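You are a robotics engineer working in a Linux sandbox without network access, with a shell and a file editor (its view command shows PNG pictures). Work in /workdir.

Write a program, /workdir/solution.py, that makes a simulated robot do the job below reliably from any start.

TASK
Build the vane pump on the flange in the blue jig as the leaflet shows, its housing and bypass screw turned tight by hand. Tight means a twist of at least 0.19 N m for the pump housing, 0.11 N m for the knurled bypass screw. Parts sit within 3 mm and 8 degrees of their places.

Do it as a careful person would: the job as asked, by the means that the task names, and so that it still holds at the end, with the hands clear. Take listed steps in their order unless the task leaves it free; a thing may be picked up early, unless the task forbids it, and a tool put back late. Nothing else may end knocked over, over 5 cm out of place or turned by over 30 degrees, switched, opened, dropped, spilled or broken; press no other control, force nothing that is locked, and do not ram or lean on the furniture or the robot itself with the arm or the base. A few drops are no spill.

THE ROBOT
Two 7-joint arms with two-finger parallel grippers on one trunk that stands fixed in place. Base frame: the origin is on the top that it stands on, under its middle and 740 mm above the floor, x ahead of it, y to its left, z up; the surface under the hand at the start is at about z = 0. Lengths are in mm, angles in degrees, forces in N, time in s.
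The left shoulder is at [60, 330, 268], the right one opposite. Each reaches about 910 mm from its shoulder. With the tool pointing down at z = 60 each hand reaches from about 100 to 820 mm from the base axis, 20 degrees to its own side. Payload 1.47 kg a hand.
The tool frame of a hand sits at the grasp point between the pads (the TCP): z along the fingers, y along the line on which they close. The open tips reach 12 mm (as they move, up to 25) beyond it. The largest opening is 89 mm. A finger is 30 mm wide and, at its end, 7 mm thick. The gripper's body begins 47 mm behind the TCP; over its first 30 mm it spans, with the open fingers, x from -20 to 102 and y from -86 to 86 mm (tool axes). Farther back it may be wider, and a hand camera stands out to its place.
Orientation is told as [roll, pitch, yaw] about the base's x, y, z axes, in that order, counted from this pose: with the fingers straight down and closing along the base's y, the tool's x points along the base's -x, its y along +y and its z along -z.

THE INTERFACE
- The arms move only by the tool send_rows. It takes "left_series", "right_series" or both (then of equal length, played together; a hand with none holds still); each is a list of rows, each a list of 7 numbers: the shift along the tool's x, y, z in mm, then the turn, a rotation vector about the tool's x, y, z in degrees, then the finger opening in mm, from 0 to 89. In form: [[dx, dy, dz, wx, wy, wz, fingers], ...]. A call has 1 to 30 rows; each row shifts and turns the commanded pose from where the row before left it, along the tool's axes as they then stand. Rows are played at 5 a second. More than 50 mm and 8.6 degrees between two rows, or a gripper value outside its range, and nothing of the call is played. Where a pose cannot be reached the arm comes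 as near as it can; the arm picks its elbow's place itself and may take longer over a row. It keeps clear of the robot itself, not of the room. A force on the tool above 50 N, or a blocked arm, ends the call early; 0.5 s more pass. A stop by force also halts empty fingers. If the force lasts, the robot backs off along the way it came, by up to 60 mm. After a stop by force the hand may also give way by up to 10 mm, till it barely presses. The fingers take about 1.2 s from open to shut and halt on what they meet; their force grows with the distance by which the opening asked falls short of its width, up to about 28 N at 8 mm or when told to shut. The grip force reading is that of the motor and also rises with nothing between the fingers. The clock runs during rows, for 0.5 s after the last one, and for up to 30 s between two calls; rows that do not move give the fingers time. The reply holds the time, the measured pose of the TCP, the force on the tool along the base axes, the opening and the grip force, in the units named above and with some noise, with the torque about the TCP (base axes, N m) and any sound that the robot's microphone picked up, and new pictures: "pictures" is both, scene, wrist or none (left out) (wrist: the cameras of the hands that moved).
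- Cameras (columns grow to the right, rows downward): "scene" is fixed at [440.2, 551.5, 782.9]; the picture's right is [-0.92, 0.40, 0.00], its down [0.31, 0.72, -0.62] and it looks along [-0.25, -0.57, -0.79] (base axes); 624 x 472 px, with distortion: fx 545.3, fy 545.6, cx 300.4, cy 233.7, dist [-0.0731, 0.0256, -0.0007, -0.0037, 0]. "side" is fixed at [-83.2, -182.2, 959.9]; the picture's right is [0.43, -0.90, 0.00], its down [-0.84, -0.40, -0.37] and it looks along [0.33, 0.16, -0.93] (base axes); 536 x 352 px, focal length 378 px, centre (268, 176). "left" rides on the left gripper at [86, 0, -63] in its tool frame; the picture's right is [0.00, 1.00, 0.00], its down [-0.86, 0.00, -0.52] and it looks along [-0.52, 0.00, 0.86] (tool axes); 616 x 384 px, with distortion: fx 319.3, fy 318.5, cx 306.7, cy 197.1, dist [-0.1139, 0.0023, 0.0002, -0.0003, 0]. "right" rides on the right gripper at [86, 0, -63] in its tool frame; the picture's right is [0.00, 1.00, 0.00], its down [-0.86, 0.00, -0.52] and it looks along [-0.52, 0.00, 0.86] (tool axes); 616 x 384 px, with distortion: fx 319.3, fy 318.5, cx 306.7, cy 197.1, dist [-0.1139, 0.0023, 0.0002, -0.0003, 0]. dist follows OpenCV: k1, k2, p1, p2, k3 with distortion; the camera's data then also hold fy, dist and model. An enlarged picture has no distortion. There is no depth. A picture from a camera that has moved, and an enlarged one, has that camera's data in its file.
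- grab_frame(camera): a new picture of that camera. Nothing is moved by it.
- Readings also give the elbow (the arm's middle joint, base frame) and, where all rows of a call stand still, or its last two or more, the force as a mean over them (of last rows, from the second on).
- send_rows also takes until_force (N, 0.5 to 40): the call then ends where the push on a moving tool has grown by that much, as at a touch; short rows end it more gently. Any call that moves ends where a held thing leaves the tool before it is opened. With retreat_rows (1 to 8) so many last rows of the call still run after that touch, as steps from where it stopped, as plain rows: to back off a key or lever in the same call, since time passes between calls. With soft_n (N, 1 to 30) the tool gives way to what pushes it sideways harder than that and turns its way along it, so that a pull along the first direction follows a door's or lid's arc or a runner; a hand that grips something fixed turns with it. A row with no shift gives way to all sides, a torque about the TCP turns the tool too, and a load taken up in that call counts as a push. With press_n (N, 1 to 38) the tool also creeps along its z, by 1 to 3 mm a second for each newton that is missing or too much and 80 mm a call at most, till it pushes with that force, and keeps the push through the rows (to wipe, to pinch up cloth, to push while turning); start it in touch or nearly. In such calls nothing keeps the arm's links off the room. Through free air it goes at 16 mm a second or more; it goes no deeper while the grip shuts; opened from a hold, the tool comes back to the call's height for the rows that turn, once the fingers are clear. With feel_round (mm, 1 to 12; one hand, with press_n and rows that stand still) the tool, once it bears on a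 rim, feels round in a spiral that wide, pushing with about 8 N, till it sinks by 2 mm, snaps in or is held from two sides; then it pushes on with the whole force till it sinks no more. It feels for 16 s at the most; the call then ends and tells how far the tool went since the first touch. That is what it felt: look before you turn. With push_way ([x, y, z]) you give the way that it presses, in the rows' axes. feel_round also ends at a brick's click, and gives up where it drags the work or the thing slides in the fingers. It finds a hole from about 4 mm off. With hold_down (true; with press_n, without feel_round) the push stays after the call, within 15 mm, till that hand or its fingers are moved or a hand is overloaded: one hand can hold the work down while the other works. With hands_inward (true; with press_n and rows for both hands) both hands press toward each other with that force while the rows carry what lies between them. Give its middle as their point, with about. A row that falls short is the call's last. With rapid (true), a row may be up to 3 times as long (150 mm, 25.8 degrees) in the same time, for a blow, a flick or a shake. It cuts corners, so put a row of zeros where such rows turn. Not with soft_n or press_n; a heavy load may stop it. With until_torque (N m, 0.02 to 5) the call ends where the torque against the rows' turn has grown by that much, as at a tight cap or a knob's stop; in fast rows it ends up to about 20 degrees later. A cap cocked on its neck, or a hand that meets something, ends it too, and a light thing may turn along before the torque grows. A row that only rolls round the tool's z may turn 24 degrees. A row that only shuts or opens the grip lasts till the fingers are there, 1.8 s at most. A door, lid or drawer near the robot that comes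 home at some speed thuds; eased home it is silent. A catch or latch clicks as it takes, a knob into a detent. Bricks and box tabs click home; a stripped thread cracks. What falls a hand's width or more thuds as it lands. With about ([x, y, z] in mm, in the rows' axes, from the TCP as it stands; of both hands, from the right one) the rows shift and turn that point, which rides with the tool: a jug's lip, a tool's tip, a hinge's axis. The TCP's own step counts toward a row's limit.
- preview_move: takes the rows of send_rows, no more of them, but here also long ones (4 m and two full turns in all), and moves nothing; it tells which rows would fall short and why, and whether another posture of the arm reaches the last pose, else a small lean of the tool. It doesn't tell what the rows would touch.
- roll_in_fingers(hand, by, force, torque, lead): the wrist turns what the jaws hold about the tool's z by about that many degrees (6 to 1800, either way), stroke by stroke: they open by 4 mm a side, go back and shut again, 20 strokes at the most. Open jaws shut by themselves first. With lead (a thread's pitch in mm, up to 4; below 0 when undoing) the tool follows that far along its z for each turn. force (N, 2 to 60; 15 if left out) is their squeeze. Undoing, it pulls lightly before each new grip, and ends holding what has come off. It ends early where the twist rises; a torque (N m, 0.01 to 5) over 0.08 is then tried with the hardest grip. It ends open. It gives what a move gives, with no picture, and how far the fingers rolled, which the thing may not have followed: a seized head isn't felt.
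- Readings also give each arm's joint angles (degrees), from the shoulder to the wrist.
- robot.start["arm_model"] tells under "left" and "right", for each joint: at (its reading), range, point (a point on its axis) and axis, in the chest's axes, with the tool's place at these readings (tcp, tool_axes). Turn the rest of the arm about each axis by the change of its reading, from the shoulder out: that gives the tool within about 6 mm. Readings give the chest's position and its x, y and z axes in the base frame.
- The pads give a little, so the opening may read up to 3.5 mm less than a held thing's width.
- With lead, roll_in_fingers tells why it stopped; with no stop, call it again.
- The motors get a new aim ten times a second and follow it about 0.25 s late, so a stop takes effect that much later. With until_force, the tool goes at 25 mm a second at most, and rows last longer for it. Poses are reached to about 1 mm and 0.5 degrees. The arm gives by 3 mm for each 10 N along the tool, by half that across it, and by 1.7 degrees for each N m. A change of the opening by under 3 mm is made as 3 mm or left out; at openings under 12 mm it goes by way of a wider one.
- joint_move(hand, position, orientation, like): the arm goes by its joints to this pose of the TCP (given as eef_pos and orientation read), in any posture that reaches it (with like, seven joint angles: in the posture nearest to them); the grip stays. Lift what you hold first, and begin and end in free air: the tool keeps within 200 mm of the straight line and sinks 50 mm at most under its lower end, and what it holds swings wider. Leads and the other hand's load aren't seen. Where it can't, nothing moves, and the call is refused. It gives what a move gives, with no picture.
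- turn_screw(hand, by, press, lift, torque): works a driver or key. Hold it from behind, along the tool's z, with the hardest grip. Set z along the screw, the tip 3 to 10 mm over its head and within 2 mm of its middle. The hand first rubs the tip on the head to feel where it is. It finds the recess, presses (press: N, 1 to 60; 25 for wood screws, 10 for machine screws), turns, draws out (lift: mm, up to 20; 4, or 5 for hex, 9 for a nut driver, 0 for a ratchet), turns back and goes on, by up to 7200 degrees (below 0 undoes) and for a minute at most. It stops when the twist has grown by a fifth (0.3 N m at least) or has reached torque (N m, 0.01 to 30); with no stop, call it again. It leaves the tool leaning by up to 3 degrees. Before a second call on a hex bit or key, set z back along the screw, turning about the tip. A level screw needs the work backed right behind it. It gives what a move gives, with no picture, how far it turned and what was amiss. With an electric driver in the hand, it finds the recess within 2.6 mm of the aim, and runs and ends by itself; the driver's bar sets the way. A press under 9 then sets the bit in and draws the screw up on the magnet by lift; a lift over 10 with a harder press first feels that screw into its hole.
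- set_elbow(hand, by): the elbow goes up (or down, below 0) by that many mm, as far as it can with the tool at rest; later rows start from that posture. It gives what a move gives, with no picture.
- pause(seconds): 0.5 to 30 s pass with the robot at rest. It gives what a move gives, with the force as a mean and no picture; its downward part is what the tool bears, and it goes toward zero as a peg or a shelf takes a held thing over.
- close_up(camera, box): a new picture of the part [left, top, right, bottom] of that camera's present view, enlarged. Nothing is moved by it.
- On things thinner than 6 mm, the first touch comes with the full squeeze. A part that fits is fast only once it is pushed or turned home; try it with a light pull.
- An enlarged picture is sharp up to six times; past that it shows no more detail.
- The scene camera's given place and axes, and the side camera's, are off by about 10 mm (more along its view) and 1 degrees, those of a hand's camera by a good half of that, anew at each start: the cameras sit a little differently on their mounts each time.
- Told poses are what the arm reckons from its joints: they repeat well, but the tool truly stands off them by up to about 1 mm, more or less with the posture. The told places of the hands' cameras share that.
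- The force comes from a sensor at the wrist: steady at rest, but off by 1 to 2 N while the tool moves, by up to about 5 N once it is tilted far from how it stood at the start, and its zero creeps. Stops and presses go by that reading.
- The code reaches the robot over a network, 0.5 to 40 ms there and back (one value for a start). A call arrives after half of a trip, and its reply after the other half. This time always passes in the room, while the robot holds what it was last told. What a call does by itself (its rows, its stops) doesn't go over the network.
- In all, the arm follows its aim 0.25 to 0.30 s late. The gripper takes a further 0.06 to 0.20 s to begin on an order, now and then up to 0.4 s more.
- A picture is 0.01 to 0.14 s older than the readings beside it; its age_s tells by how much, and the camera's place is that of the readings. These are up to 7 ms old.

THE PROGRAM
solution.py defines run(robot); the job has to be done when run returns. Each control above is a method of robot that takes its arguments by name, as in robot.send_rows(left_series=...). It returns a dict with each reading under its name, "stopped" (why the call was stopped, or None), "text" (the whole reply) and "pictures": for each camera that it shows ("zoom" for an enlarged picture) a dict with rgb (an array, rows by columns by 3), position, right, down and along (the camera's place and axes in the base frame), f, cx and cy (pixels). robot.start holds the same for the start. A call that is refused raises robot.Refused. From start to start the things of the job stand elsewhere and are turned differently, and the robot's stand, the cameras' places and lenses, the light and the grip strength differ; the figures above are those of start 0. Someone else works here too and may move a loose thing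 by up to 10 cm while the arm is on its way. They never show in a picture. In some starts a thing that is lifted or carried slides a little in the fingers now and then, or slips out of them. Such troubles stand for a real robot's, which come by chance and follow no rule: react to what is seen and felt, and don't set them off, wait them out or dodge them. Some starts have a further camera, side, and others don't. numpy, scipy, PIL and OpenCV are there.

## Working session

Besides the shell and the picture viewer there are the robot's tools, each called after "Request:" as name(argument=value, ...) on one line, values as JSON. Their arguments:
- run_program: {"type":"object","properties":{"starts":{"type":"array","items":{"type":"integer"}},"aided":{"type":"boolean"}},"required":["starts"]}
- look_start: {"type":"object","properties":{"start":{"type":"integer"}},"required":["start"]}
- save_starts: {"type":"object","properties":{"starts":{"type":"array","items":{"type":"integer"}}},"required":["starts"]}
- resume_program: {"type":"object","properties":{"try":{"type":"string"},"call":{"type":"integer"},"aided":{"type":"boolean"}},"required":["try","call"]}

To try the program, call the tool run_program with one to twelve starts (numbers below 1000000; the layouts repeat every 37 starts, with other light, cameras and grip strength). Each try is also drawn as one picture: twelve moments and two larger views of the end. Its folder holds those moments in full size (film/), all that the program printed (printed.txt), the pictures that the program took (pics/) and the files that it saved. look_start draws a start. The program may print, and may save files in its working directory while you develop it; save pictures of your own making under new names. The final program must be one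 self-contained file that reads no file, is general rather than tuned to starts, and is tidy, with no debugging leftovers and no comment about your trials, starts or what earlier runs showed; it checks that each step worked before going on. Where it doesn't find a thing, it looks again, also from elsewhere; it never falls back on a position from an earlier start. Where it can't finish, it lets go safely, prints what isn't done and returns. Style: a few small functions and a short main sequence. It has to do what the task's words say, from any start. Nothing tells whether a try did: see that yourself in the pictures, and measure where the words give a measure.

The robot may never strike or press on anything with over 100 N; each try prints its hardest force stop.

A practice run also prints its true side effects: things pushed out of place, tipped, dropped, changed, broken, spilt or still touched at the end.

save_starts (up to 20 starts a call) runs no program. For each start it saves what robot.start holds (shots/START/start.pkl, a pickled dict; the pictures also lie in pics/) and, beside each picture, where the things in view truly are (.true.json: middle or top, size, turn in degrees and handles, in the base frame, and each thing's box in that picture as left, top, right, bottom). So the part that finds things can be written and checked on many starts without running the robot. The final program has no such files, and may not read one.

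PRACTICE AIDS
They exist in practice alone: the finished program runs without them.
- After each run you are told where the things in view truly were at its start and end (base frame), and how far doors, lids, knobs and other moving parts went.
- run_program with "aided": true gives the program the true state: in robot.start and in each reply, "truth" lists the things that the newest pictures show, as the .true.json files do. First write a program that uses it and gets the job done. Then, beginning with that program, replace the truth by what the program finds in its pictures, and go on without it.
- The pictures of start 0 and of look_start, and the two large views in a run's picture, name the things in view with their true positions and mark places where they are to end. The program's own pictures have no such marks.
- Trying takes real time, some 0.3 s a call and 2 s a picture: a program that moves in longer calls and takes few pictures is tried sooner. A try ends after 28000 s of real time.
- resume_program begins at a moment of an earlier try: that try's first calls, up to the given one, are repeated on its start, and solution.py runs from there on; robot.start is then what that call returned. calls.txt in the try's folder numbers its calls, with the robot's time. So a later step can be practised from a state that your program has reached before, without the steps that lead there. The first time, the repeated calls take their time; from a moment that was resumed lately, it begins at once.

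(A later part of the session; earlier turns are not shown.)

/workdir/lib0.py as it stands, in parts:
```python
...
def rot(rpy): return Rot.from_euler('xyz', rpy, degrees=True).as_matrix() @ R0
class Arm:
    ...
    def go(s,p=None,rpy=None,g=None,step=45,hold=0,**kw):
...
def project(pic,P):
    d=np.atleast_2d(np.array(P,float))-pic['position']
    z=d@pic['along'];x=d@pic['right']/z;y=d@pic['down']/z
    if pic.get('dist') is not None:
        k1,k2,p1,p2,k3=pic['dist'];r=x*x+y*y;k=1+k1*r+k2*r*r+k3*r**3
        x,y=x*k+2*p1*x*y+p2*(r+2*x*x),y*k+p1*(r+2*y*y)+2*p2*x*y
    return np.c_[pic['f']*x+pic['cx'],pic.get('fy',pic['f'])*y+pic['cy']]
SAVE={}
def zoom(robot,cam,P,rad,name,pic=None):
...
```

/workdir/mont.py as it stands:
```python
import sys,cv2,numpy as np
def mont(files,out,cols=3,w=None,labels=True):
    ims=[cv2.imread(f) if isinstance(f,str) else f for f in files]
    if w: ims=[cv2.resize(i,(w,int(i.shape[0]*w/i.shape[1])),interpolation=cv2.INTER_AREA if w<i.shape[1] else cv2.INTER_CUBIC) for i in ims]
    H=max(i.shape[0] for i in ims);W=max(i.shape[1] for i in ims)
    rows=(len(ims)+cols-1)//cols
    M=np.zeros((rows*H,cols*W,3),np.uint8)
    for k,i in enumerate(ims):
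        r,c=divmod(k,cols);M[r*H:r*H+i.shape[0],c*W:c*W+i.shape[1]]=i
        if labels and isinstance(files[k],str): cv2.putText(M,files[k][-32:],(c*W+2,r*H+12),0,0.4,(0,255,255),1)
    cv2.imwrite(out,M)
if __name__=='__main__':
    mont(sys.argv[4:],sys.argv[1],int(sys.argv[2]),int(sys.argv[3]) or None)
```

View /tmp/m.png

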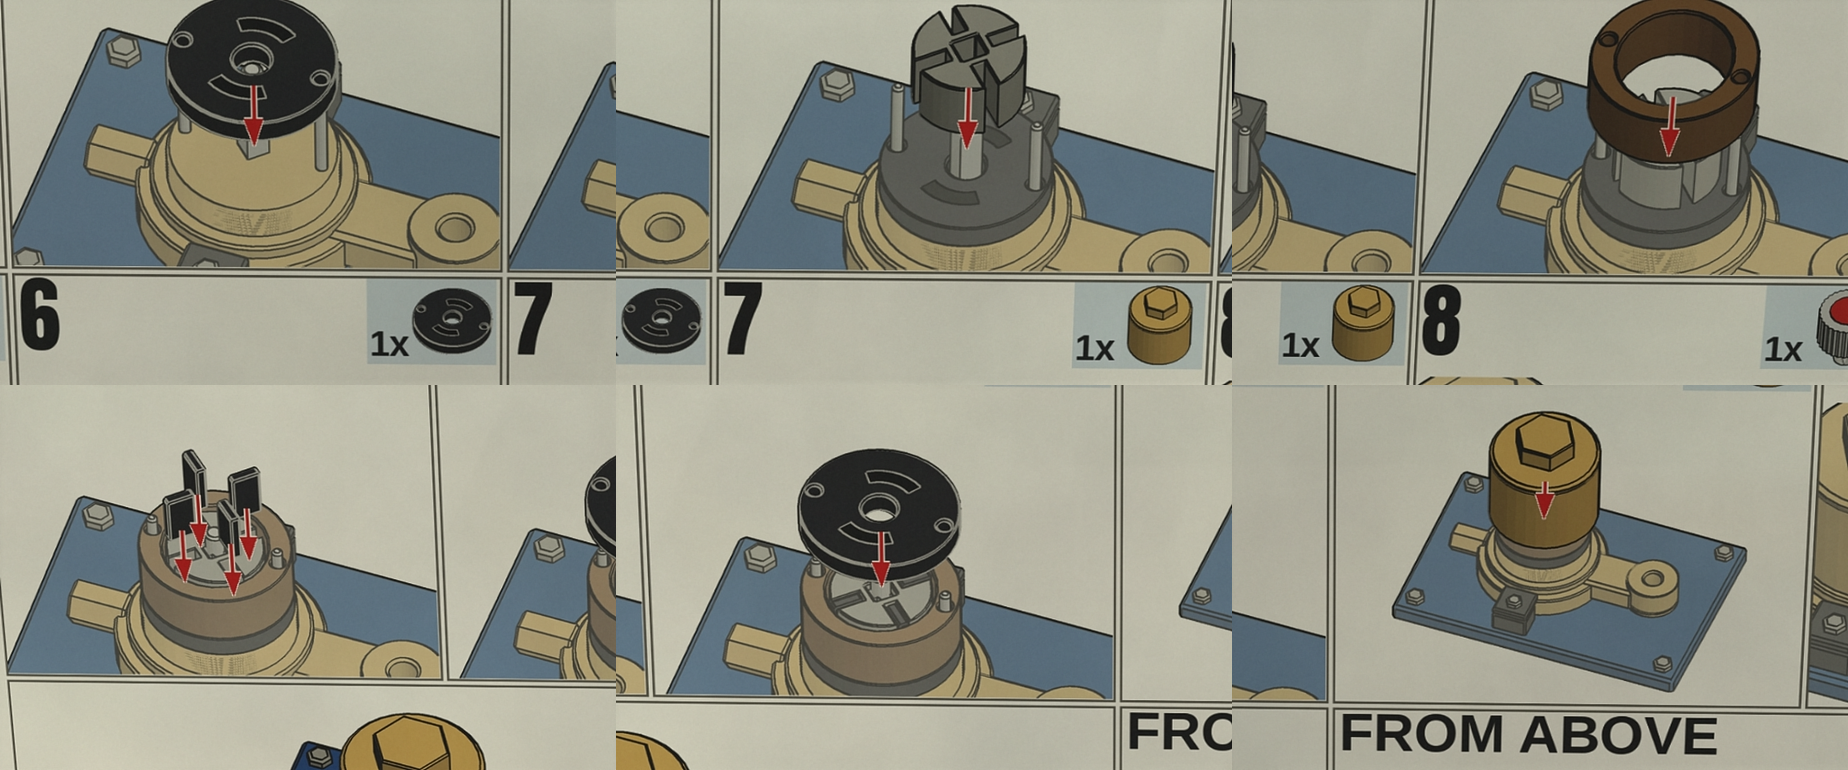

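View /tmp/m2.png

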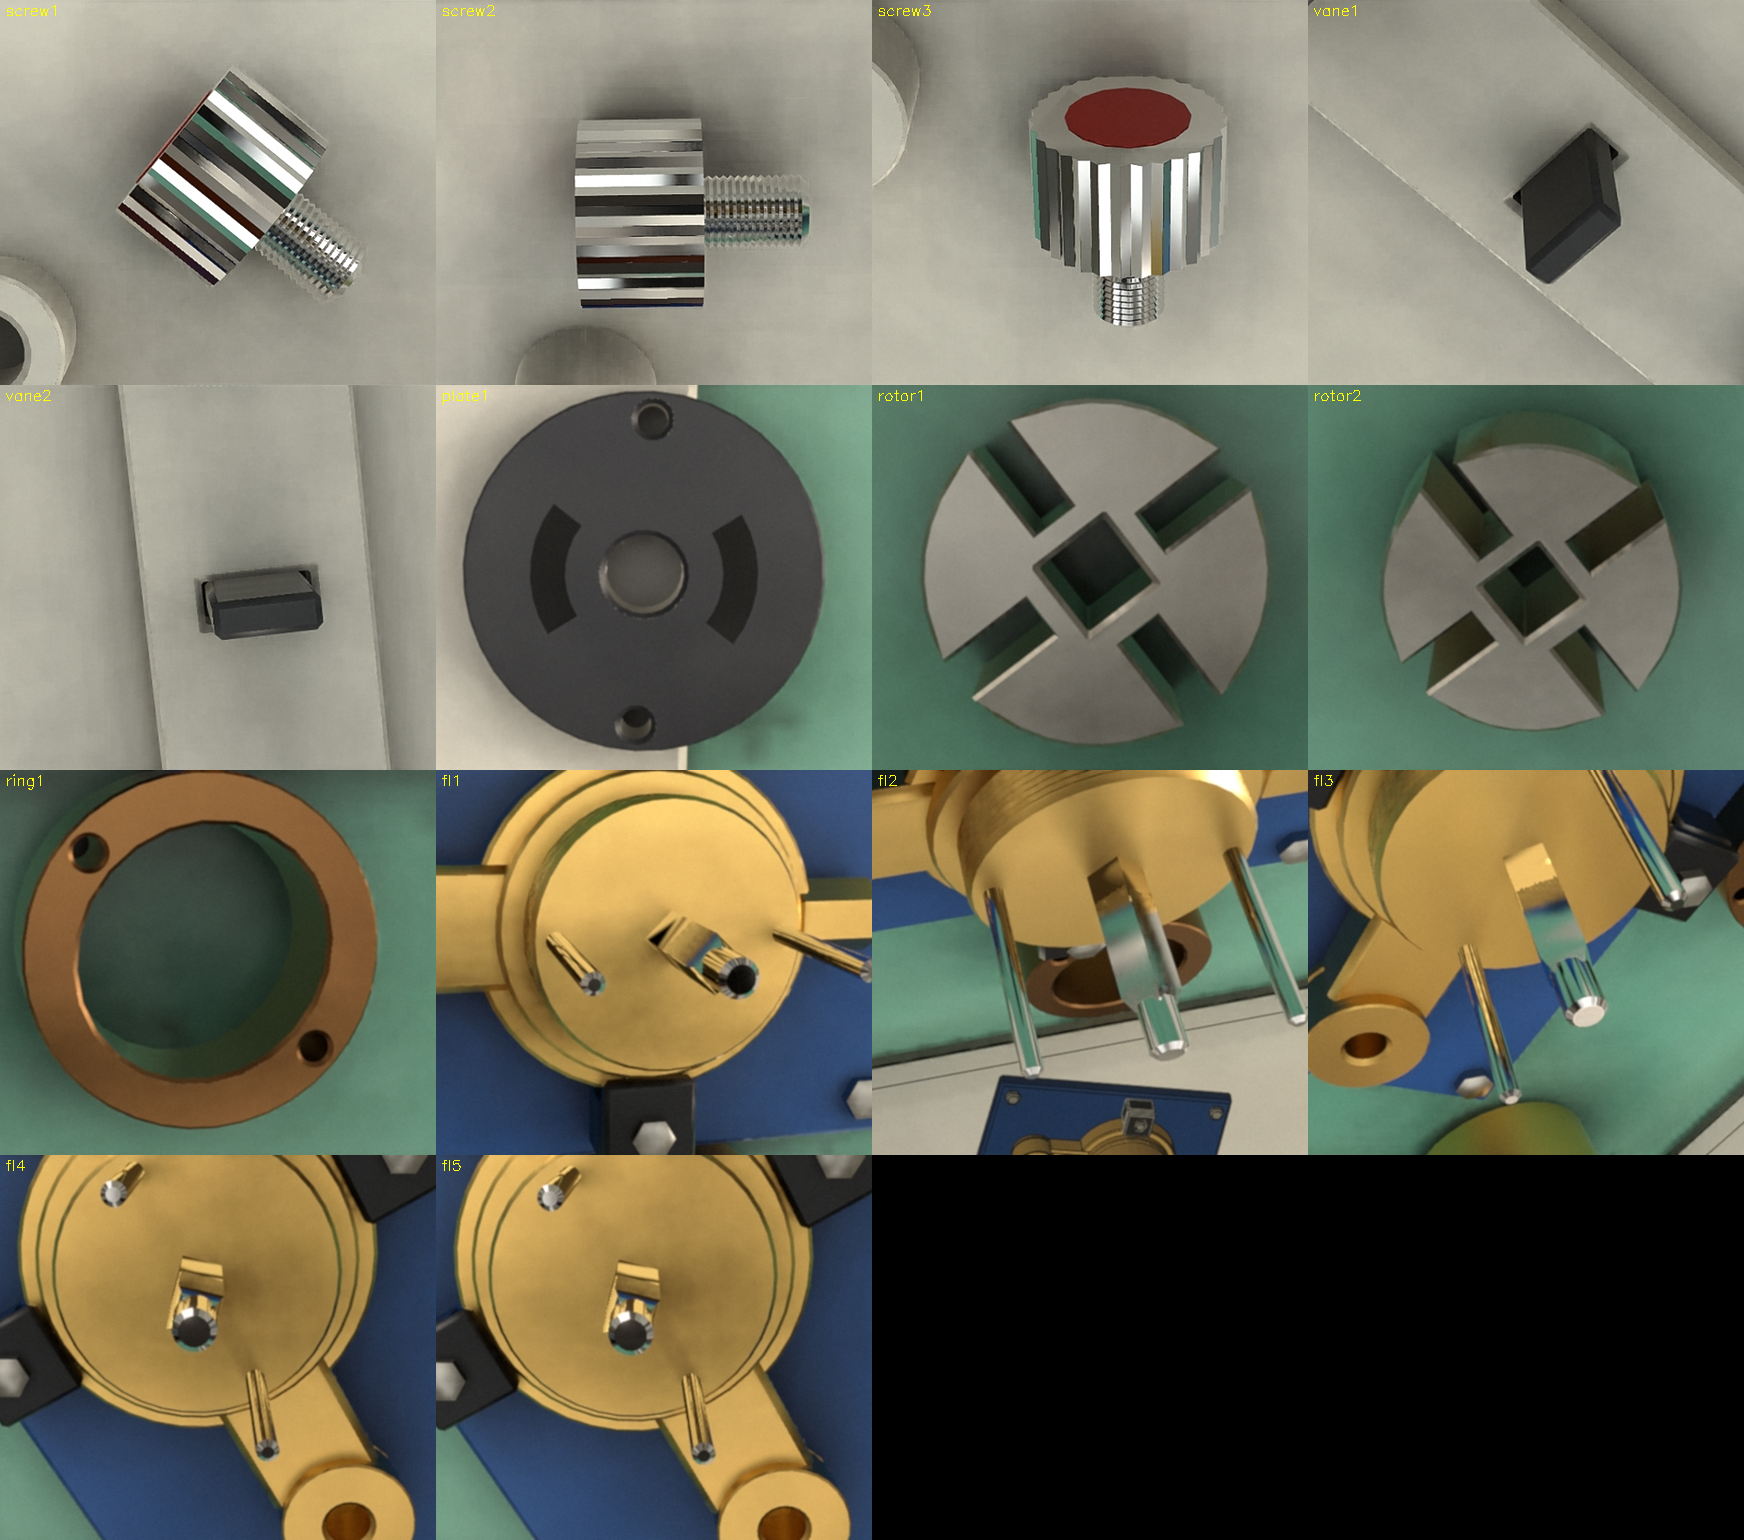

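```bash
cd /workdir; python3 -c "
import pkgutil;print([m.name for m in pkgutil.iter_modules() if 'site-packages' in str(m.module_finder) or 'dist-packages' in str(m.module_finder)])"; which gcc g++ cc; python3 --version
cat lib0.py > solution.py; cat >> solution.py <<'E'
def run(robot):
    L=Arm(robot,'left');R=Arm(robot,'right')
    R.go([380,-400,200],hold=3)
    for d in ([0.3,0,0],[0.3,0,0],[-.3,0,0],[0,.3,0],[0,-.3,0],[0,0,.3],[0,0,-.3]):
        R.go(R.p+d,hold=2)
    print(R.last['text'])
    for g in (89,70,57,45,36,24,12,4,0):
        R.go([380,-400,32],[0,0,0],g,hold=5)
        r=R.go([380,-400,5],step=1,until_force=3)
        if g==89: print(r['text'])
        r=robot.pause(seconds=0.6);print('TOUCH',g,r['right_eef_pos'],r['right_wrist_force'],r['right_grip_width'],r['right_grip_force'])
    R.go([380,-400,150],g=89,hold=3)
    for P in ([170,-423,45],[177,-291,45],[123,-198,45],[-19,222,35],[23,200,35],[60,-250,40]):
        rows=R.rows(P,rot([0,0,0]),89,step=200)
        r=robot.preview_move(right_series=rows);print(P,len(rows),{k:v for k,v in r.items() if k!='truth'})
    L.go([300,250,200],[0,0,-23.5],89,hold=3)
    sc=robot.start['pictures']['scene']
    def zs(P,rad,name):
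        u,v=project(sc,P)[0];h=rad*sc['f']/((np.array(P)-sc['position'])@sc['along'])
        r=robot.close_up(camera='scene',box=[int(max(0,u-h)),int(max(0,v-h)),int(min(623,u+h)),int(min(471,v+h))])
        SAVE[name]=r['pictures']['zoom'];cv2.imwrite(name+'.png',SAVE[name]['rgb'][...,::-1])
    L.go([300,180,150],[0,0,0],89,hold=3)
    R.go([330,-250,250],[0,0,60])
    r=robot.joint_move(hand='right',position=[300,-120,300],orientation=[0,-59,90]);print(r['text'])
    for k,(yaw,g) in enumerate([(0,89),(-90,89),(-90,57),(-90,24),(-90,4)]):
        L.go([300,180,150],[0,0,yaw],g,hold=6)
        zoom(robot,'right',[300,180,220],120,f'grip{k}')
        if k in(0,3):zoom(robot,'right',[300,180,160],45,f'gripz{k}')
E
```

```text
['OpenGL', 'PIL', 'absl', 'etils', 'fsspec', 'glfw', 'importlib_resources', 'mujoco', 'numpy', 'scipy', 'typing_extensions', 'zipp']
Python 3.13.15which: no gcc in (/usr/local/sbin:/usr/local/bin:/usr/sbin:/usr/bin:/sbin:/bin)
which: no g++ in (/usr/local/sbin:/usr/local/bin:/usr/sbin:/usr/bin:/sbin:/bin)
which: no cc in (/usr/local/sbin:/usr/local/bin:/usr/sbin:/usr/bin:/sbin:/bin)
```

Request:
run_program(starts=[0], aided=true)

```text
start 0: the program ran to its end; ended at 90 s after 65 calls; force stops 0; side effects: none; picture: runs/005_start0/film.png
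truly, at the start (base frame, mm): carbon end plate middle [250.0, 318.0, 13.0], turned 176.0 degrees; slotted rotor middle [23.0, 200.0, 11.0], turned 97.0 degrees; cam ring middle [342.0, 46.0, 11.0], turned 49.0 degrees; carbon vane middle [190.0, -184.0, 19.0], turned 7.0 degrees; carbon vane middle [195.0, -224.0, 19.0], turned 7.0 degrees; carbon vane middle [199.0, -264.0, 19.0], turned 7.0 degrees; carbon vane middle [204.0, -303.0, 19.0], turned 7.0 degrees; carbon end plate middle [127.0, 21.0, 5.0], turned -1.0 degrees; pump housing middle [346.0, -117.0, 38.0], turned -59.0 degrees; knurled bypass screw middle [277.0, -256.0, 20.0], turned -39.0 degrees; leaflet middle [513.0, -60.0, 133.0], turned -91.0 degrees; kitting board middle [250.0, -238.0, 12.0], turned -83.0 degrees; brass elbow middle [541.0, -476.0, 12.0], turned -83.0 degrees; kitting board middle [250.0, 231.0, 4.0], turned -92.0 degrees; brass elbow middle [590.0, -476.0, 12.0], turned 167.0 degrees; brass elbow middle [541.0, -525.0, 12.0], turned 178.0 degrees
truly, at the end (base frame, mm): carbon end plate middle [250.0, 318.0, 13.0], turned 176.0 degrees; slotted rotor middle [23.0, 200.0, 11.0], turned 97.0 degrees; cam ring middle [342.0, 46.0, 11.0], turned 49.0 degrees; carbon vane middle [199.0, -264.0, 19.0], turned 7.0 degrees; carbon vane middle [204.0, -303.0, 19.0], turned 7.0 degrees; carbon end plate middle [127.0, 21.0, 5.0], turned -1.0 degrees; pump housing middle [346.0, -117.0, 38.0], turned -59.0 degrees; knurled bypass screw middle [277.0, -256.0, 20.0], turned -39.0 degrees; kitting board middle [250.0, 231.0, 4.0], turned -92.0 degrees; leaflet middle [513.0, -60.0, 133.0], turned -91.0 degrees; kitting board middle [250.0, -238.0, 12.0], turned -83.0 degrees
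2.7, -44.7, 97.9, -175.6] None
time: 75.5
left_eef_pos: [299.8, 180.1, 149.5]
left_orientation: [-0.1, -0.1, -0.1]
left_wrist_force: [-0.1, -0.2, -0.4]
left_moment: [0.02, -0.01, 0.0]
left_grip_width: 88.8
left_grip_force: 0.1
left_joint angles: [49.8, -33.8, -18.1, 159.7, -12.4, 53.3, -138.1]
left_elbow: [-6.1, 432.9, 539.1]
right_eef_pos: [299.9, -119.9, 299.7]
right_orientation: [0.2, -58.9, 89.9]
right_wrist_force: [-0.1, 0.2, -0.2]
right_moment: [0.01, 0.0, -0.01]
right_grip_width: 88.8
right_grip_force: 0.0
right_joint angles: [-1.2, -46.8, 3.5, 159.1, 63.6, 78.6, 70.8]
right_elbow: [-118.0, -323.0, 507.0]
chest position: [0.0, -0.1, 268.0]
chest axes: [[1.0, 0.0, 0.0], [0.0, 1.0, 0.0], [0.0, 0.0, 1.0]]
go [300. 180. 150.] [0, 0, 0] 89 -> [299.8, 180.1, 149.5] [-0.1, -0.1, -0.1] [0.0, 0.0, -0.1] 88.8 [49.8, -33.8, -18.1, 159.7, -12.4, 53.3, -138.1] None
grip0 1.94 times; it has an f, cx and cy of its own ['stopped', 'text', '1.94 times; it has an f, cx and cy of its own', 'truth', 'pictures']
gripz0 5.19 times; it has an f, cx and cy of its own ['stopped', 'text', '5.19 times; it has an f, cx and cy of its own', 'truth', 'pictures']
go [300. 180. 150.] [0, 0, -90] 89 -> [299.9, 179.9, 149.0] [0.0, 0.2, -90.2] [-0.2, -0.2, -0.1] 88.8 [123.7, -108.1, -59.6, 151.1, -71.7, 120.4, -175.4] None
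grip1 1.94 times; it has an f, cx and cy of its own ['stopped', 'text', '1.94 times; it has an f, cx and cy of its own', 'truth', 'pictures']
go [300. 180. 150.] [0, 0, -90] 57 -> [299.9, 179.9, 149.0] [0.0, 0.2, -90.2] [-0.2, -0.1, 0.0] 56.8 [123.7, -108.1, -59.6, 151.1, -71.7, 120.4, -175.4] None
grip2 1.94 times; it has an f, cx and cy of its own ['stopped', 'text', '1.94 times; it has an f, cx and cy of its own', 'truth', 'pictures']
go [300. 180. 150.] [0, 0, -90] 24 -> [299.9, 179.9, 149.0] [0.0, 0.1, -90.2] [-0.1, -0.2, -0.1] 24.0 [123.7, -108.1, -59.6, 151.1, -71.7, 120.4, -175.4] None
grip3 1.94 times; it has an f, cx and cy of its own ['stopped', 'text', '1.94 times; it has an f, cx and cy of its own', 'truth', 'pictures']
gripz3 5.19 times; it has an f, cx and cy of its own ['stopped', 'text', '5.19 times; it has an f, cx and cy of its own', 'truth', 'pictures']
go [300. 180. 150.] [0, 0, -90] 4 -> [299.9, 179.9, 149.0] [0.0, 0.1, -90.2] [-0.3, -0.3, 0.0] 4.0 [123.7, -108.1, -59.6, 151.1, -71.7, 120.4, -175.4] None
grip4 1.94 times; it has an f, cx and cy of its own ['stopped', 'text', '1.94 times; it has an f, cx and cy of its own', 'truth', 'pictures']
```

```bash
cd /workdir; grep -v '^left_\|^chest\|^grip' runs/005_start0/printed.txt | grep -v '^go \[ 380. -400.   32' | cut -c1-900 | head -80; python3 - <<'E'
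import cv2,glob
from mont import mont
d='runs/005_start0/'
def c(n):
    i=cv2.imread(d+n+'.png')[::-1,::-1][:,90:-90].copy();cv2.putText(i,n,(5,15),0,.5,(0,255,255));return i
mont([c(n) for n in 'grip0_full grip1_full grip0 grip1 grip2 grip3 gripz0 gripz3'.split()],'/tmp/m2.png',4,None)
E
```

```text
go [ 380. -400.  200.] None 88.8 -> [379.7, -399.7, 200.5] [-0.1, -0.1, 0.1] [0.1, -0.1, -0.1] 88.8 [49.3, -46.2, -52.7, 144.4, -37.2, 72.0, -159.9] None
go [ 380.3 -400.   200. ] None 88.8 -> [380.6, -400.1, 200.5] [-0.1, -0.1, 0.1] [0.0, 0.0, -0.1] 88.8 [49.4, -46.0, -52.8, 144.2, -37.2, 71.9, -160.0] None
go [ 380.6 -400.   200. ] None 88.8 -> [380.6, -400.1, 200.4] [-0.1, -0.1, 0.1] [0.1, -0.1, -0.1] 88.8 [49.4, -46.0, -52.8, 144.2, -37.2, 71.9, -160.0] None
go [ 380.3 -400.   200. ] None 88.8 -> [380.6, -400.1, 200.4] [-0.1, -0.1, 0.1] [-0.1, -0.1, -0.1] 88.8 [49.4, -46.0, -52.8, 144.2, -37.2, 71.9, -160.0] None
go [ 380.3 -399.7  200. ] None 88.8 -> [380.6, -400.1, 200.5] [-0.1, -0.1, 0.1] [0.1, -0.1, 0.1] 88.8 [49.4, -46.0, -52.8, 144.2, -37.2, 71.9, -160.0] None
go [ 380.3 -400.   200. ] None 88.8 -> [380.6, -400.1, 200.5] [-0.1, -0.1, 0.1] [0.0, -0.1, 0.0] 88.8 [49.4, -46.0, -52.8, 144.2, -37.2, 71.9, -160.0] None
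go [ 380.3 -400.   200.3] None 88.8 -> [380.6, -400.1, 200.4] [-0.1, -0.1, 0.1] [0.0, 0.0, 0.1] 88.8 [49.4, -46.0, -52.8, 144.2, -37.2, 71.9, -160.0] None
go [ 380.3 -400.   200. ] None 88.8 -> [380.6, -400.1, 200.5] [-0.1, -0.1, 0.1] [-0.1, -0.1, 0.0] 88.8 [49.4, -46.0, -52.8, 144.2, -37.2, 71.9, -160.0] None
time: 10.1
right_eef_pos: [380.6, -400.1, 200.5]
right_orientation: [-0.1, -0.1, 0.1]
right_wrist_force: [-0.1, -0.1, 0.0]
right_mean force: [0.0, -0.09, 0.0]
right_moment: [0.01, -0.01, 0.0]
right_grip_width: 88.8
right_grip_force: 0.0
right_joint angles: [49.4, -46.0, -52.8, 144.2, -37.2, 71.9, -160.0]
right_elbow: [-31.0, -500.9, 494.1]
right joints allow a turn about the tool's z of: [360.0, -40.0]
go [ 380. -400.    5.] None 89 -> [380.1, -400.5, 12.5] [0.0, -0.1, 0.1] [0.1, -0.2, 1.0] 88.8 [80.0, -27.0, -102.1, 153.9, -55.6, 32.5, -152.8] stopped in row 22 (right hand): the force on the tool changed by as much as was asked; the commanded pose now lies on the row's line, as far along as the tool got
time: 17.3
right_eef_pos: [380.1, -400.5, 12.5]
right_orientation: [0.0, -0.1, 0.1]
right_wrist_force: [0.1, -0.2, 1.0]
right_moment: [0.01, 0.04, -0.02]
right_grip_width: 88.8
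right_grip_force: 0.5
right_joint angles: [80.0, -27.0, -102.1, 153.9, -55.6, 32.5, -152.8]
right_elbow: [86.0, -480.2, 524.1]
right joints allow a turn about the tool's z of: [360.0, -30.0]
stopped in row 22 (right hand): the force on the tool changed by as much as was asked; the commanded pose now lies on the row's line, as far along as the tool got
TOUCH 89 [380.0, -400.5, 12.5] [0.4, -0.1, 0.5] 88.8 0.0
go [ 380. -400.    5.] None 70 -> [379.7, -399.9, 19.0] [0.0, -0.1, 0.1] [0.0, -0.4, 0.6] 70.1 [77.1, -26.7, -98.7, 154.3, -53.8, 33.4, -154.0] stopped in row 15 (right hand): the force on the tool changed by as much as was asked; the commanded pose now lies on the row's line, as far along as the tool got
TOUCH 70 [379.7, -399.8, 19.0] [0.1, -0.3, 0.5] 70.1 0.1
go [ 380. -400.    5.] None 57 -> [380.6, -399.2, 22.1] [0.0, -0.1, -0.4] [-0.1, -0.4, 0.7] 56.8 [76.1, -26.7, -97.3, 154.3, -53.0, 33.9, -153.9] stopped in row 12 (right hand): the force on the tool changed by as much as was asked; the commanded pose now lies on the row's line, as far along as the tool got
TOUCH 57 [380.6, -399.2, 22.1] [0.2, -0.1, 0.4] 56.8 0.1
go [ 380. -400.    5.] None 45 -> [379.9, -401.1, 24.1] [0.1, 0.4, 0.1] [-0.2, -0.2, 0.6] 44.8 [75.2, -27.2, -96.3, 154.0, -52.4, 35.1, -155.2] stopped in row 10 (right hand): the force on the tool changed by as much as was asked; the commanded pose now lies on the row's line, as far along as the tool got
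TOUCH 45 [380.0, -400.9, 24.1] [-0.1, 0.0, 0.4] 44.8 0.1
go [ 380. -400.    5.] None 36 -> [380.4, -399.5, 24.8] [0.0, -0.1, 0.1] [-0.4, -0.2, 0.9] 36.0 [74.7, -26.9, -95.8, 154.4, -52.6, 34.5, -154.7] stopped in row 9 (right hand): the force on the tool changed by as much as was asked; the commanded pose now lies on the row's line, as far along as the tool got
TOUCH 36 [380.3, -399.5, 24.8] [0.0, -0.1, 0.4] 36.0 0.1
go [ 380. -400.    5.] None 24 -> [379.6, -400.4, 25.4] [0.0, -0.1, 0.1] [-0.1, -0.1, 0.6] 24.0 [74.1, -26.9, -95.3, 154.5, -52.6, 34.6, -154.9] stopped in row 9 (right hand): the force on the tool changed by as much as was asked; the commanded pose now lies on the row's line, as far along as the tool got
TOUCH 24 [379.6, -400.4, 25.5] [0.1, 0.0, 0.3] 24.0 0.0
go [ 380. -400.    5.] None 12 -> [379.9, -399.5, 25.5] [-0.1, -0.1, 0.1] [-0.2, 0.1, 0.7] 12.0 [74.3, -26.9, -95.3, 154.5, -52.5, 34.6, -154.8] stopped in row 8 (right hand): the force on the tool changed by as much as was asked; the commanded pose now lies on the row's line, as far along as the tool got
TOUCH 12 [379.9, -399.5, 25.5] [0.0, 0.0, 0.2] 12.0 0.0
go [ 380. -400.    5.] None 4 -> [380.1, -399.9, 25.4] [-0.1, -0.1, 0.1] [0.2, -0.1, 0.2] 3.5 [74.5, -26.9, -95.6, 154.4, -52.6, 34.5, -154.8] stopped in row 9 (right hand): the force on the tool changed by as much as was asked; the commanded pose now lies on the row's line, as far along as the tool got
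TOUCH 4 [380.0, -399.8, 25.4] [0.1, -0.1, 0.1] 3.5 0.2
go [ 380. -400.    5.] None 0 -> [380.2, -400.0, 24.9] [0.1, 0.4, -0.4] [-0.2, -0.2, 0.3] 0.0 [75.0, -27.1, -96.0, 154.0, -52.0, 35.0, -154.7] stopped in row 9 (right hand): the force on the tool changed by as much as was asked; the commanded pose now lies on the row's line, as far along as the tool got
TOUCH 0 [380.2, -399.9, 24.9] [0.0, -0.1, 0.1] 0.0 22.7
go [ 380. -400.  150.] None 89 -> [378.8, -399.3, 150.6] [0.1, 0.4, -0.3] [0.0, -0.2, -0.1] 88.8 [50.6, -42.7, -59.6, 149.2, -40.8, 63.3, -158.9] None
[170, -423, 45] 2 {'stopped': None, 'text': 'right hand would fall short: row 2 (row 2: joint 2, 4 at its end (1 is at the shoulder); short by 31.0 mm and 0.0 degrees; another posture of the arm reaches the last pose)', 'right hand would fall short': 'row 2 (row 2: joint 2, 4 at its end (1 is at the shoulder); short by 31.0 mm and 0.0 degrees; another posture of the arm reaches the last pose)', 'pictures': {}}
[177, -291, 45] 2 {'stopped': None, 'text': "right hand would fall short: row 2 (row 2: the arm would meet the robot's body; short by 82.0 mm and 0.0 degrees; no clear posture reaches the last pose from here; it does with the tool turned by [-30.0, 0.0, 0.0] degrees about the base axes)", 'right hand would fall short': "row 2 (row 2: the arm would meet the robot's body; short by 82.0 mm and 0.0 degrees; no clear posture reaches the last pose from here; it does with the tool turned by [-30.0, 0.0, 0.0] degrees about the base axes)", 'pictures': {}}
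[123, -198, 45] 2 {'stopped': None, 'text': 'right hand would fall short: row 2 (row 2: joint 2, 4 at its end (1 is at the shoulder); short by 101.0 mm and 0.0 degrees; no clear posture reaches the last pose from here; it does with the tool turned by [-15.0, 0.0, 0.0] degrees about the base axes)', 'right hand would fall short': 'row 2 (row 2: joint 2, 4 at its end (1 is at the shoulder); short by 101.0 mm and 0.0 degrees; no clear posture reaches the last pose from here; it does with the tool turned by [-15.0, 0.0, 0.0] degrees about the base axes)', 'pictures': {}}
[-19, 222, 35] 4 {'stopped': None, 'text': "right hand would fall short: row 3, 4 (row 3: the arm would meet the robot's body; short by 63.0 mm and 0.0 degrees; no clear posture reaches the last pose from here; it does with the tool turned by [30.0, 0.0, 0.0] degrees about the base axes)", 'right hand would fall short': "row 3, 4 (row 3: the arm would meet the robot's body; short by 63.0 mm and 0.0 degrees; no clear posture reaches the last pose from here; it does with the tool turned by [30.0, 0.0, 0.0] degrees about the base axes)", 'pictures': {}}
[23, 200, 35] 4 {'stopped': None, 'text': "right hand would fall short: row 4 (row 4: the arm would meet the robot's body; short by 25.0 mm and 0.0 degrees; no clear posture reaches the last pose from here; it does with the tool turned by [15.0, 0.0, 0.0] degrees about the base axes)", 'right hand would fall short': "row 4 (row 4: the arm would meet the robot's body; short by 25.0 mm and 0.0 degrees; no clear posture reaches the last pose from here; it does with the tool turned by [15.0, 0.0, 0.0] degrees about the base axes)", 'pictures': {}}
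[60, -250, 40] 2 {'stopped': None, 'text': "right hand would fall short: row 1, 2 (row 1: the arm would meet the robot's body; short by 22.0 mm and 0.0 degrees; no clear posture reaches the last pose from here)", 'right hand would fall short': "row 1, 2 (row 1: the arm would meet the robot's body; short by 22.0 mm and 0.0 degrees; no clear posture reaches the last pose from here)", 'pictures': {}}
go [300. 250. 200.] [0, 0, -23.5] 89 -> [299.9, 249.6, 199.3] [-0.1, 0.0, -23.3] [-0.1, -0.2, -0.1] 88.8 [47.6, -49.0, -25.6, 157.5, -20.2, 69.9, -165.9] None
go [300. 180. 150.] [0, 0, 0] 89 -> [299.8, 180.1, 149.3] [-0.1, -0.1, -0.1] [0.0, -0.1, -0.4] 88.8 [49.8, -33.8, -18.1, 159.7, -12.4, 53.3, -138.1] None
go [ 330. -250.  250.] [0, 0, 60] 89 -> [328.8, -250.1, 250.2] [0.0, -0.2, 60.3] [0.0, 0.2, -0.3] 88.8 [91.4, -71.7, -47.2, 142.7, -44.7, 97.9, -175.6] None
time: 75.5
right_eef_pos: [299.9, -119.9, 299.7]
right_orientation: [0.2, -58.9, 89.9]
right_wrist_force: [-0.1, 0.2, -0.2]
right_moment: [0.01, 0.0, -0.01]
right_grip_width: 88.8
right_grip_force: 0.0
right_joint angles: [-1.2, -46.8, 3.5, 159.1, 63.6, 78.6, 70.8]
right_elbow: [-118.0, -323.0, 507.0]
go [300. 180. 150.] [0, 0, 0] 89 -> [299.8, 180.1, 149.5] [-0.1, -0.1, -0.1] [0.0, 0.0, -0.1] 88.8 [49.8, -33.8, -18.1, 159.7, -12.4, 53.3, -138.1] None
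go [300. 180. 150.] [0, 0, -90] 89 -> [299.9, 179.9, 149.0] [0.0, 0.2, -90.2] [-0.2, -0.2, -0.1] 88.8 [123.7, -108.1, -59.6, 151.1, -71.7, 120.4, -175.4] None
go [300. 180. 150.] [0, 0, -90] 57 -> [299.9, 179.9, 149.0] [0.0, 0.2, -90.2] [-0.2, -0.1, 0.0] 56.8 [123.7, -108.1, -59.6, 151.1, -71.7, 120.4, -175.4] None
go [300. 180. 150.] [0, 0, -90] 24 -> [299.9, 179.9, 149.0] [0.0, 0.1, -90.2] [-0.1, -0.2, -0.1] 24.0 [123.7, -108.1, -59.6, 151.1, -71.7, 120.4, -175.4] None
go [300. 180. 150.] [0, 0, -90] 4 -> [299.9, 179.9, 149.0] [0.0, 0.1, -90.2] [-0.3, -0.3, 0.0] 4.0 [123.7, -108.1, -59.6, 151.1, -71.7, 120.4, -175.4] None[ WARN:0@0.010] global loadsave.cpp:275 findDecoder imread_('runs/005_start0/grip0_full.png'): can't open/read file: check file path/integrity
Traceback (most recent call last):
  File "<stdin>", line 6, in <module>
  File "<stdin>", line 5, in c
TypeError: 'NoneType' object is not subscriptable
```

View /tmp/m2.png

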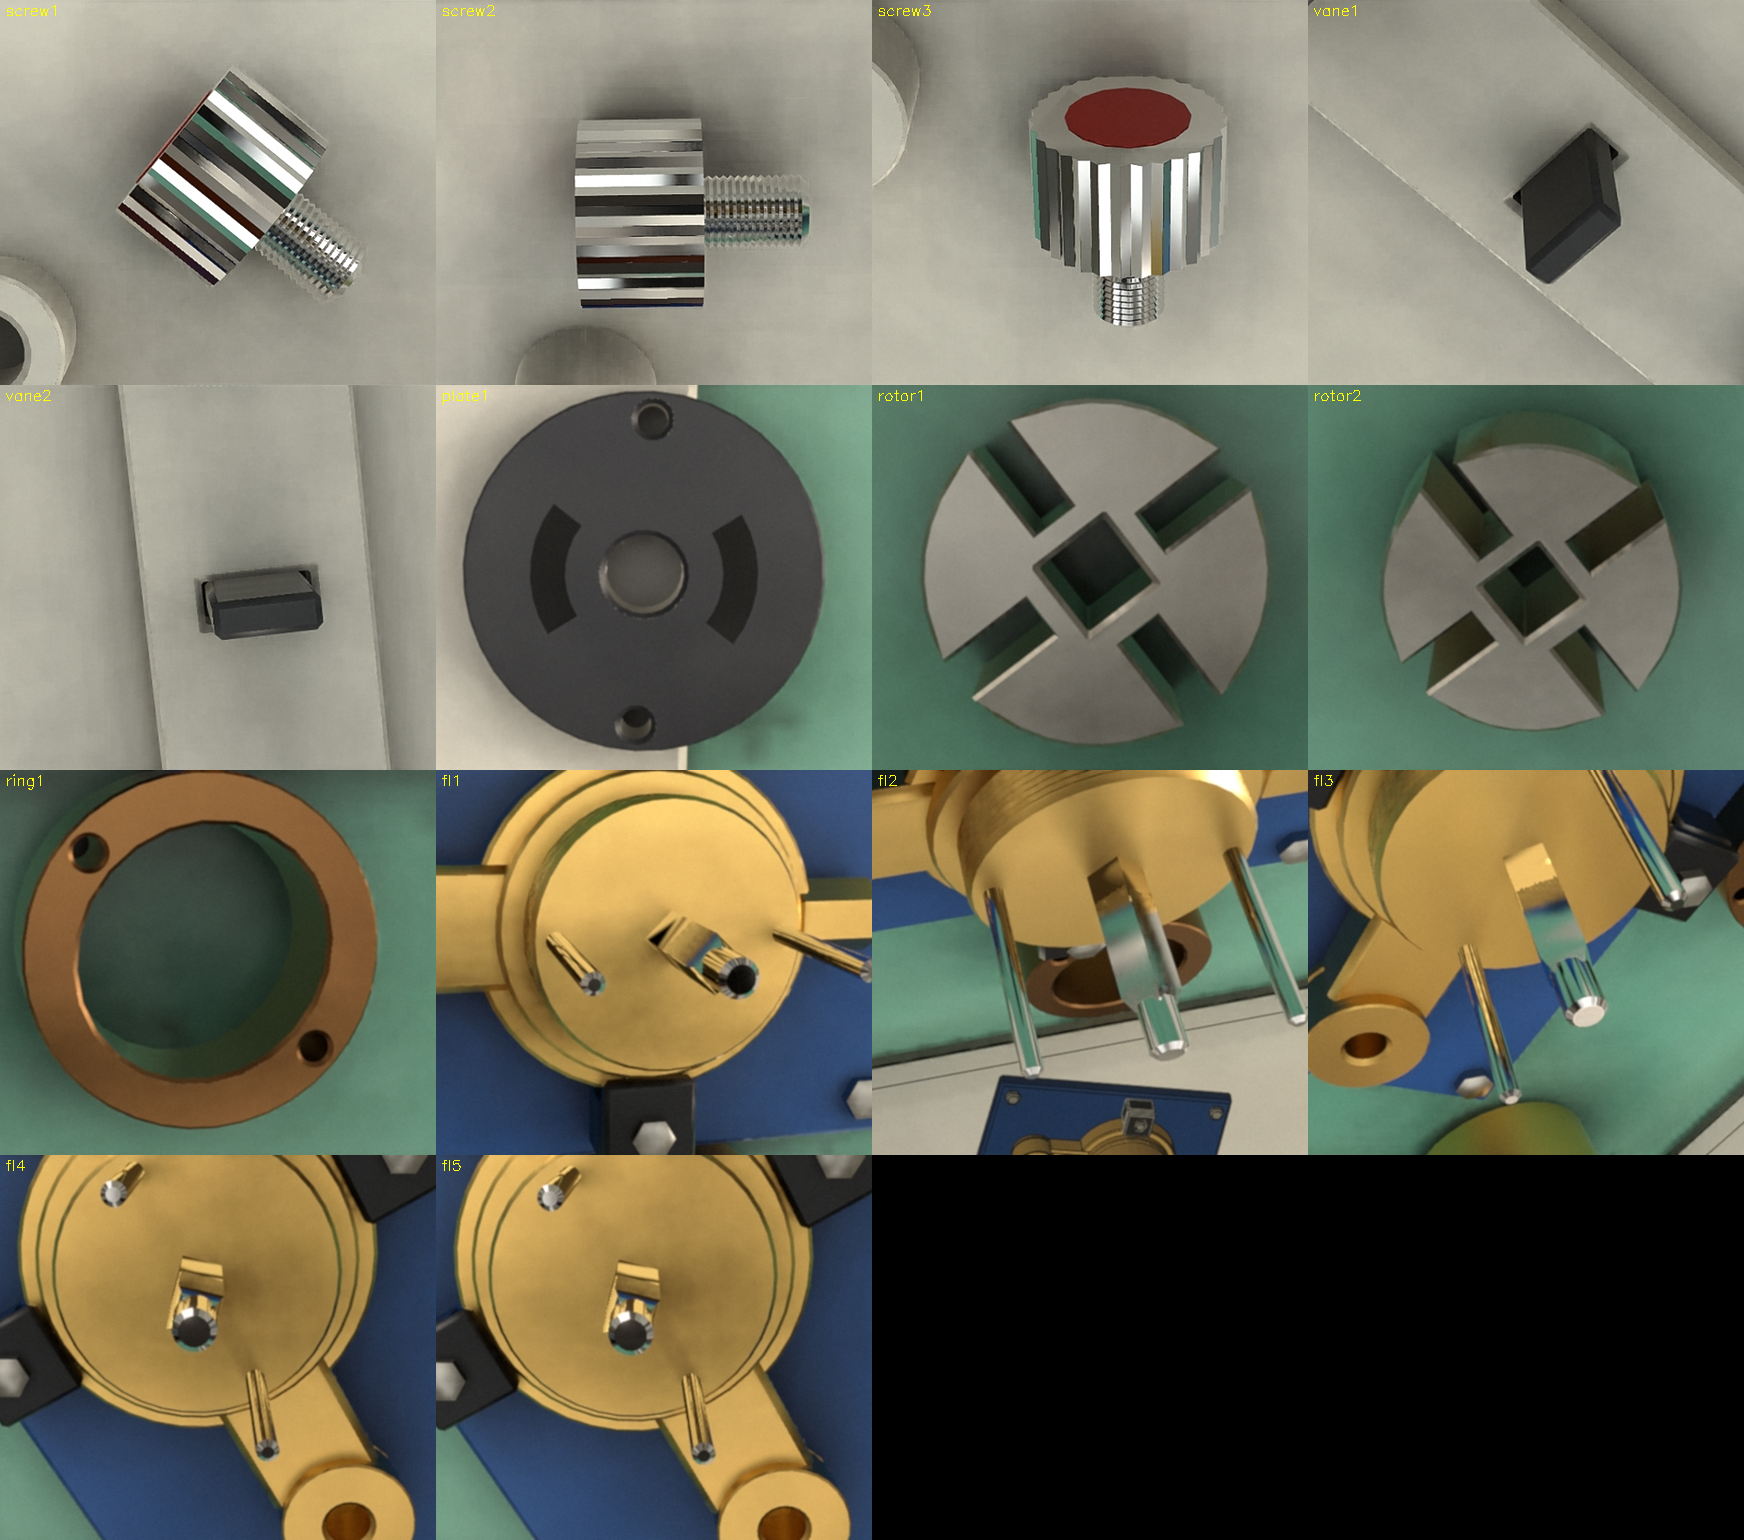

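```bash
cd /workdir; python3 - <<'E'
import cv2,glob,pickle,numpy as np
from mont import mont
from lib0 import project,rot
d='runs/005_start0/'
S=pickle.load(open(d+'save.pkl','rb'))
def rect(n,ext,s):
    p=S[n]
    xs=np.arange(-ext[0],ext[0],1/s);zs=np.arange(ext[2],ext[1],-1/s)
    X,Z=np.meshgrid(xs,zs);P=np.c_[300+X.ravel(),180+0*X.ravel(),149.3+Z.ravel()]
    uv=project(p,P).astype(np.float32).reshape(*X.shape,2)
    im=cv2.remap(p['rgb'][...,::-1],uv[...,0],uv[...,1],cv2.INTER_LINEAR)
    im=(255*(im/255)**0.6).astype(np.uint8)
    st=50 if s<3 else 10
    for x in range(-150,151,st): cv2.line(im,(int((x+ext[0])*s),0),(int((x+ext[0])*s),999),(0,0,255) if x==0 else (0,255,255),1)
    for z in range(-50,301,st): cv2.line(im,(0,int((ext[2]-z)*s)),(999,int((ext[2]-z)*s)),(0,0,255) if z==0 else (0,255,255),1)
    return im
mont([rect('grip0_full',(150,-40,300),1.4),rect('grip1_full',(150,-40,300),1.4),rect('grip3_full',(150,-40,300),1.4),rect('gripz0',(42,-35,60),5),rect('gripz3',(42,-35,60),5),rect('grip2',(70,-35,120),3)],'/tmp/a1.png',3)
E
```

```text
(no output)
```

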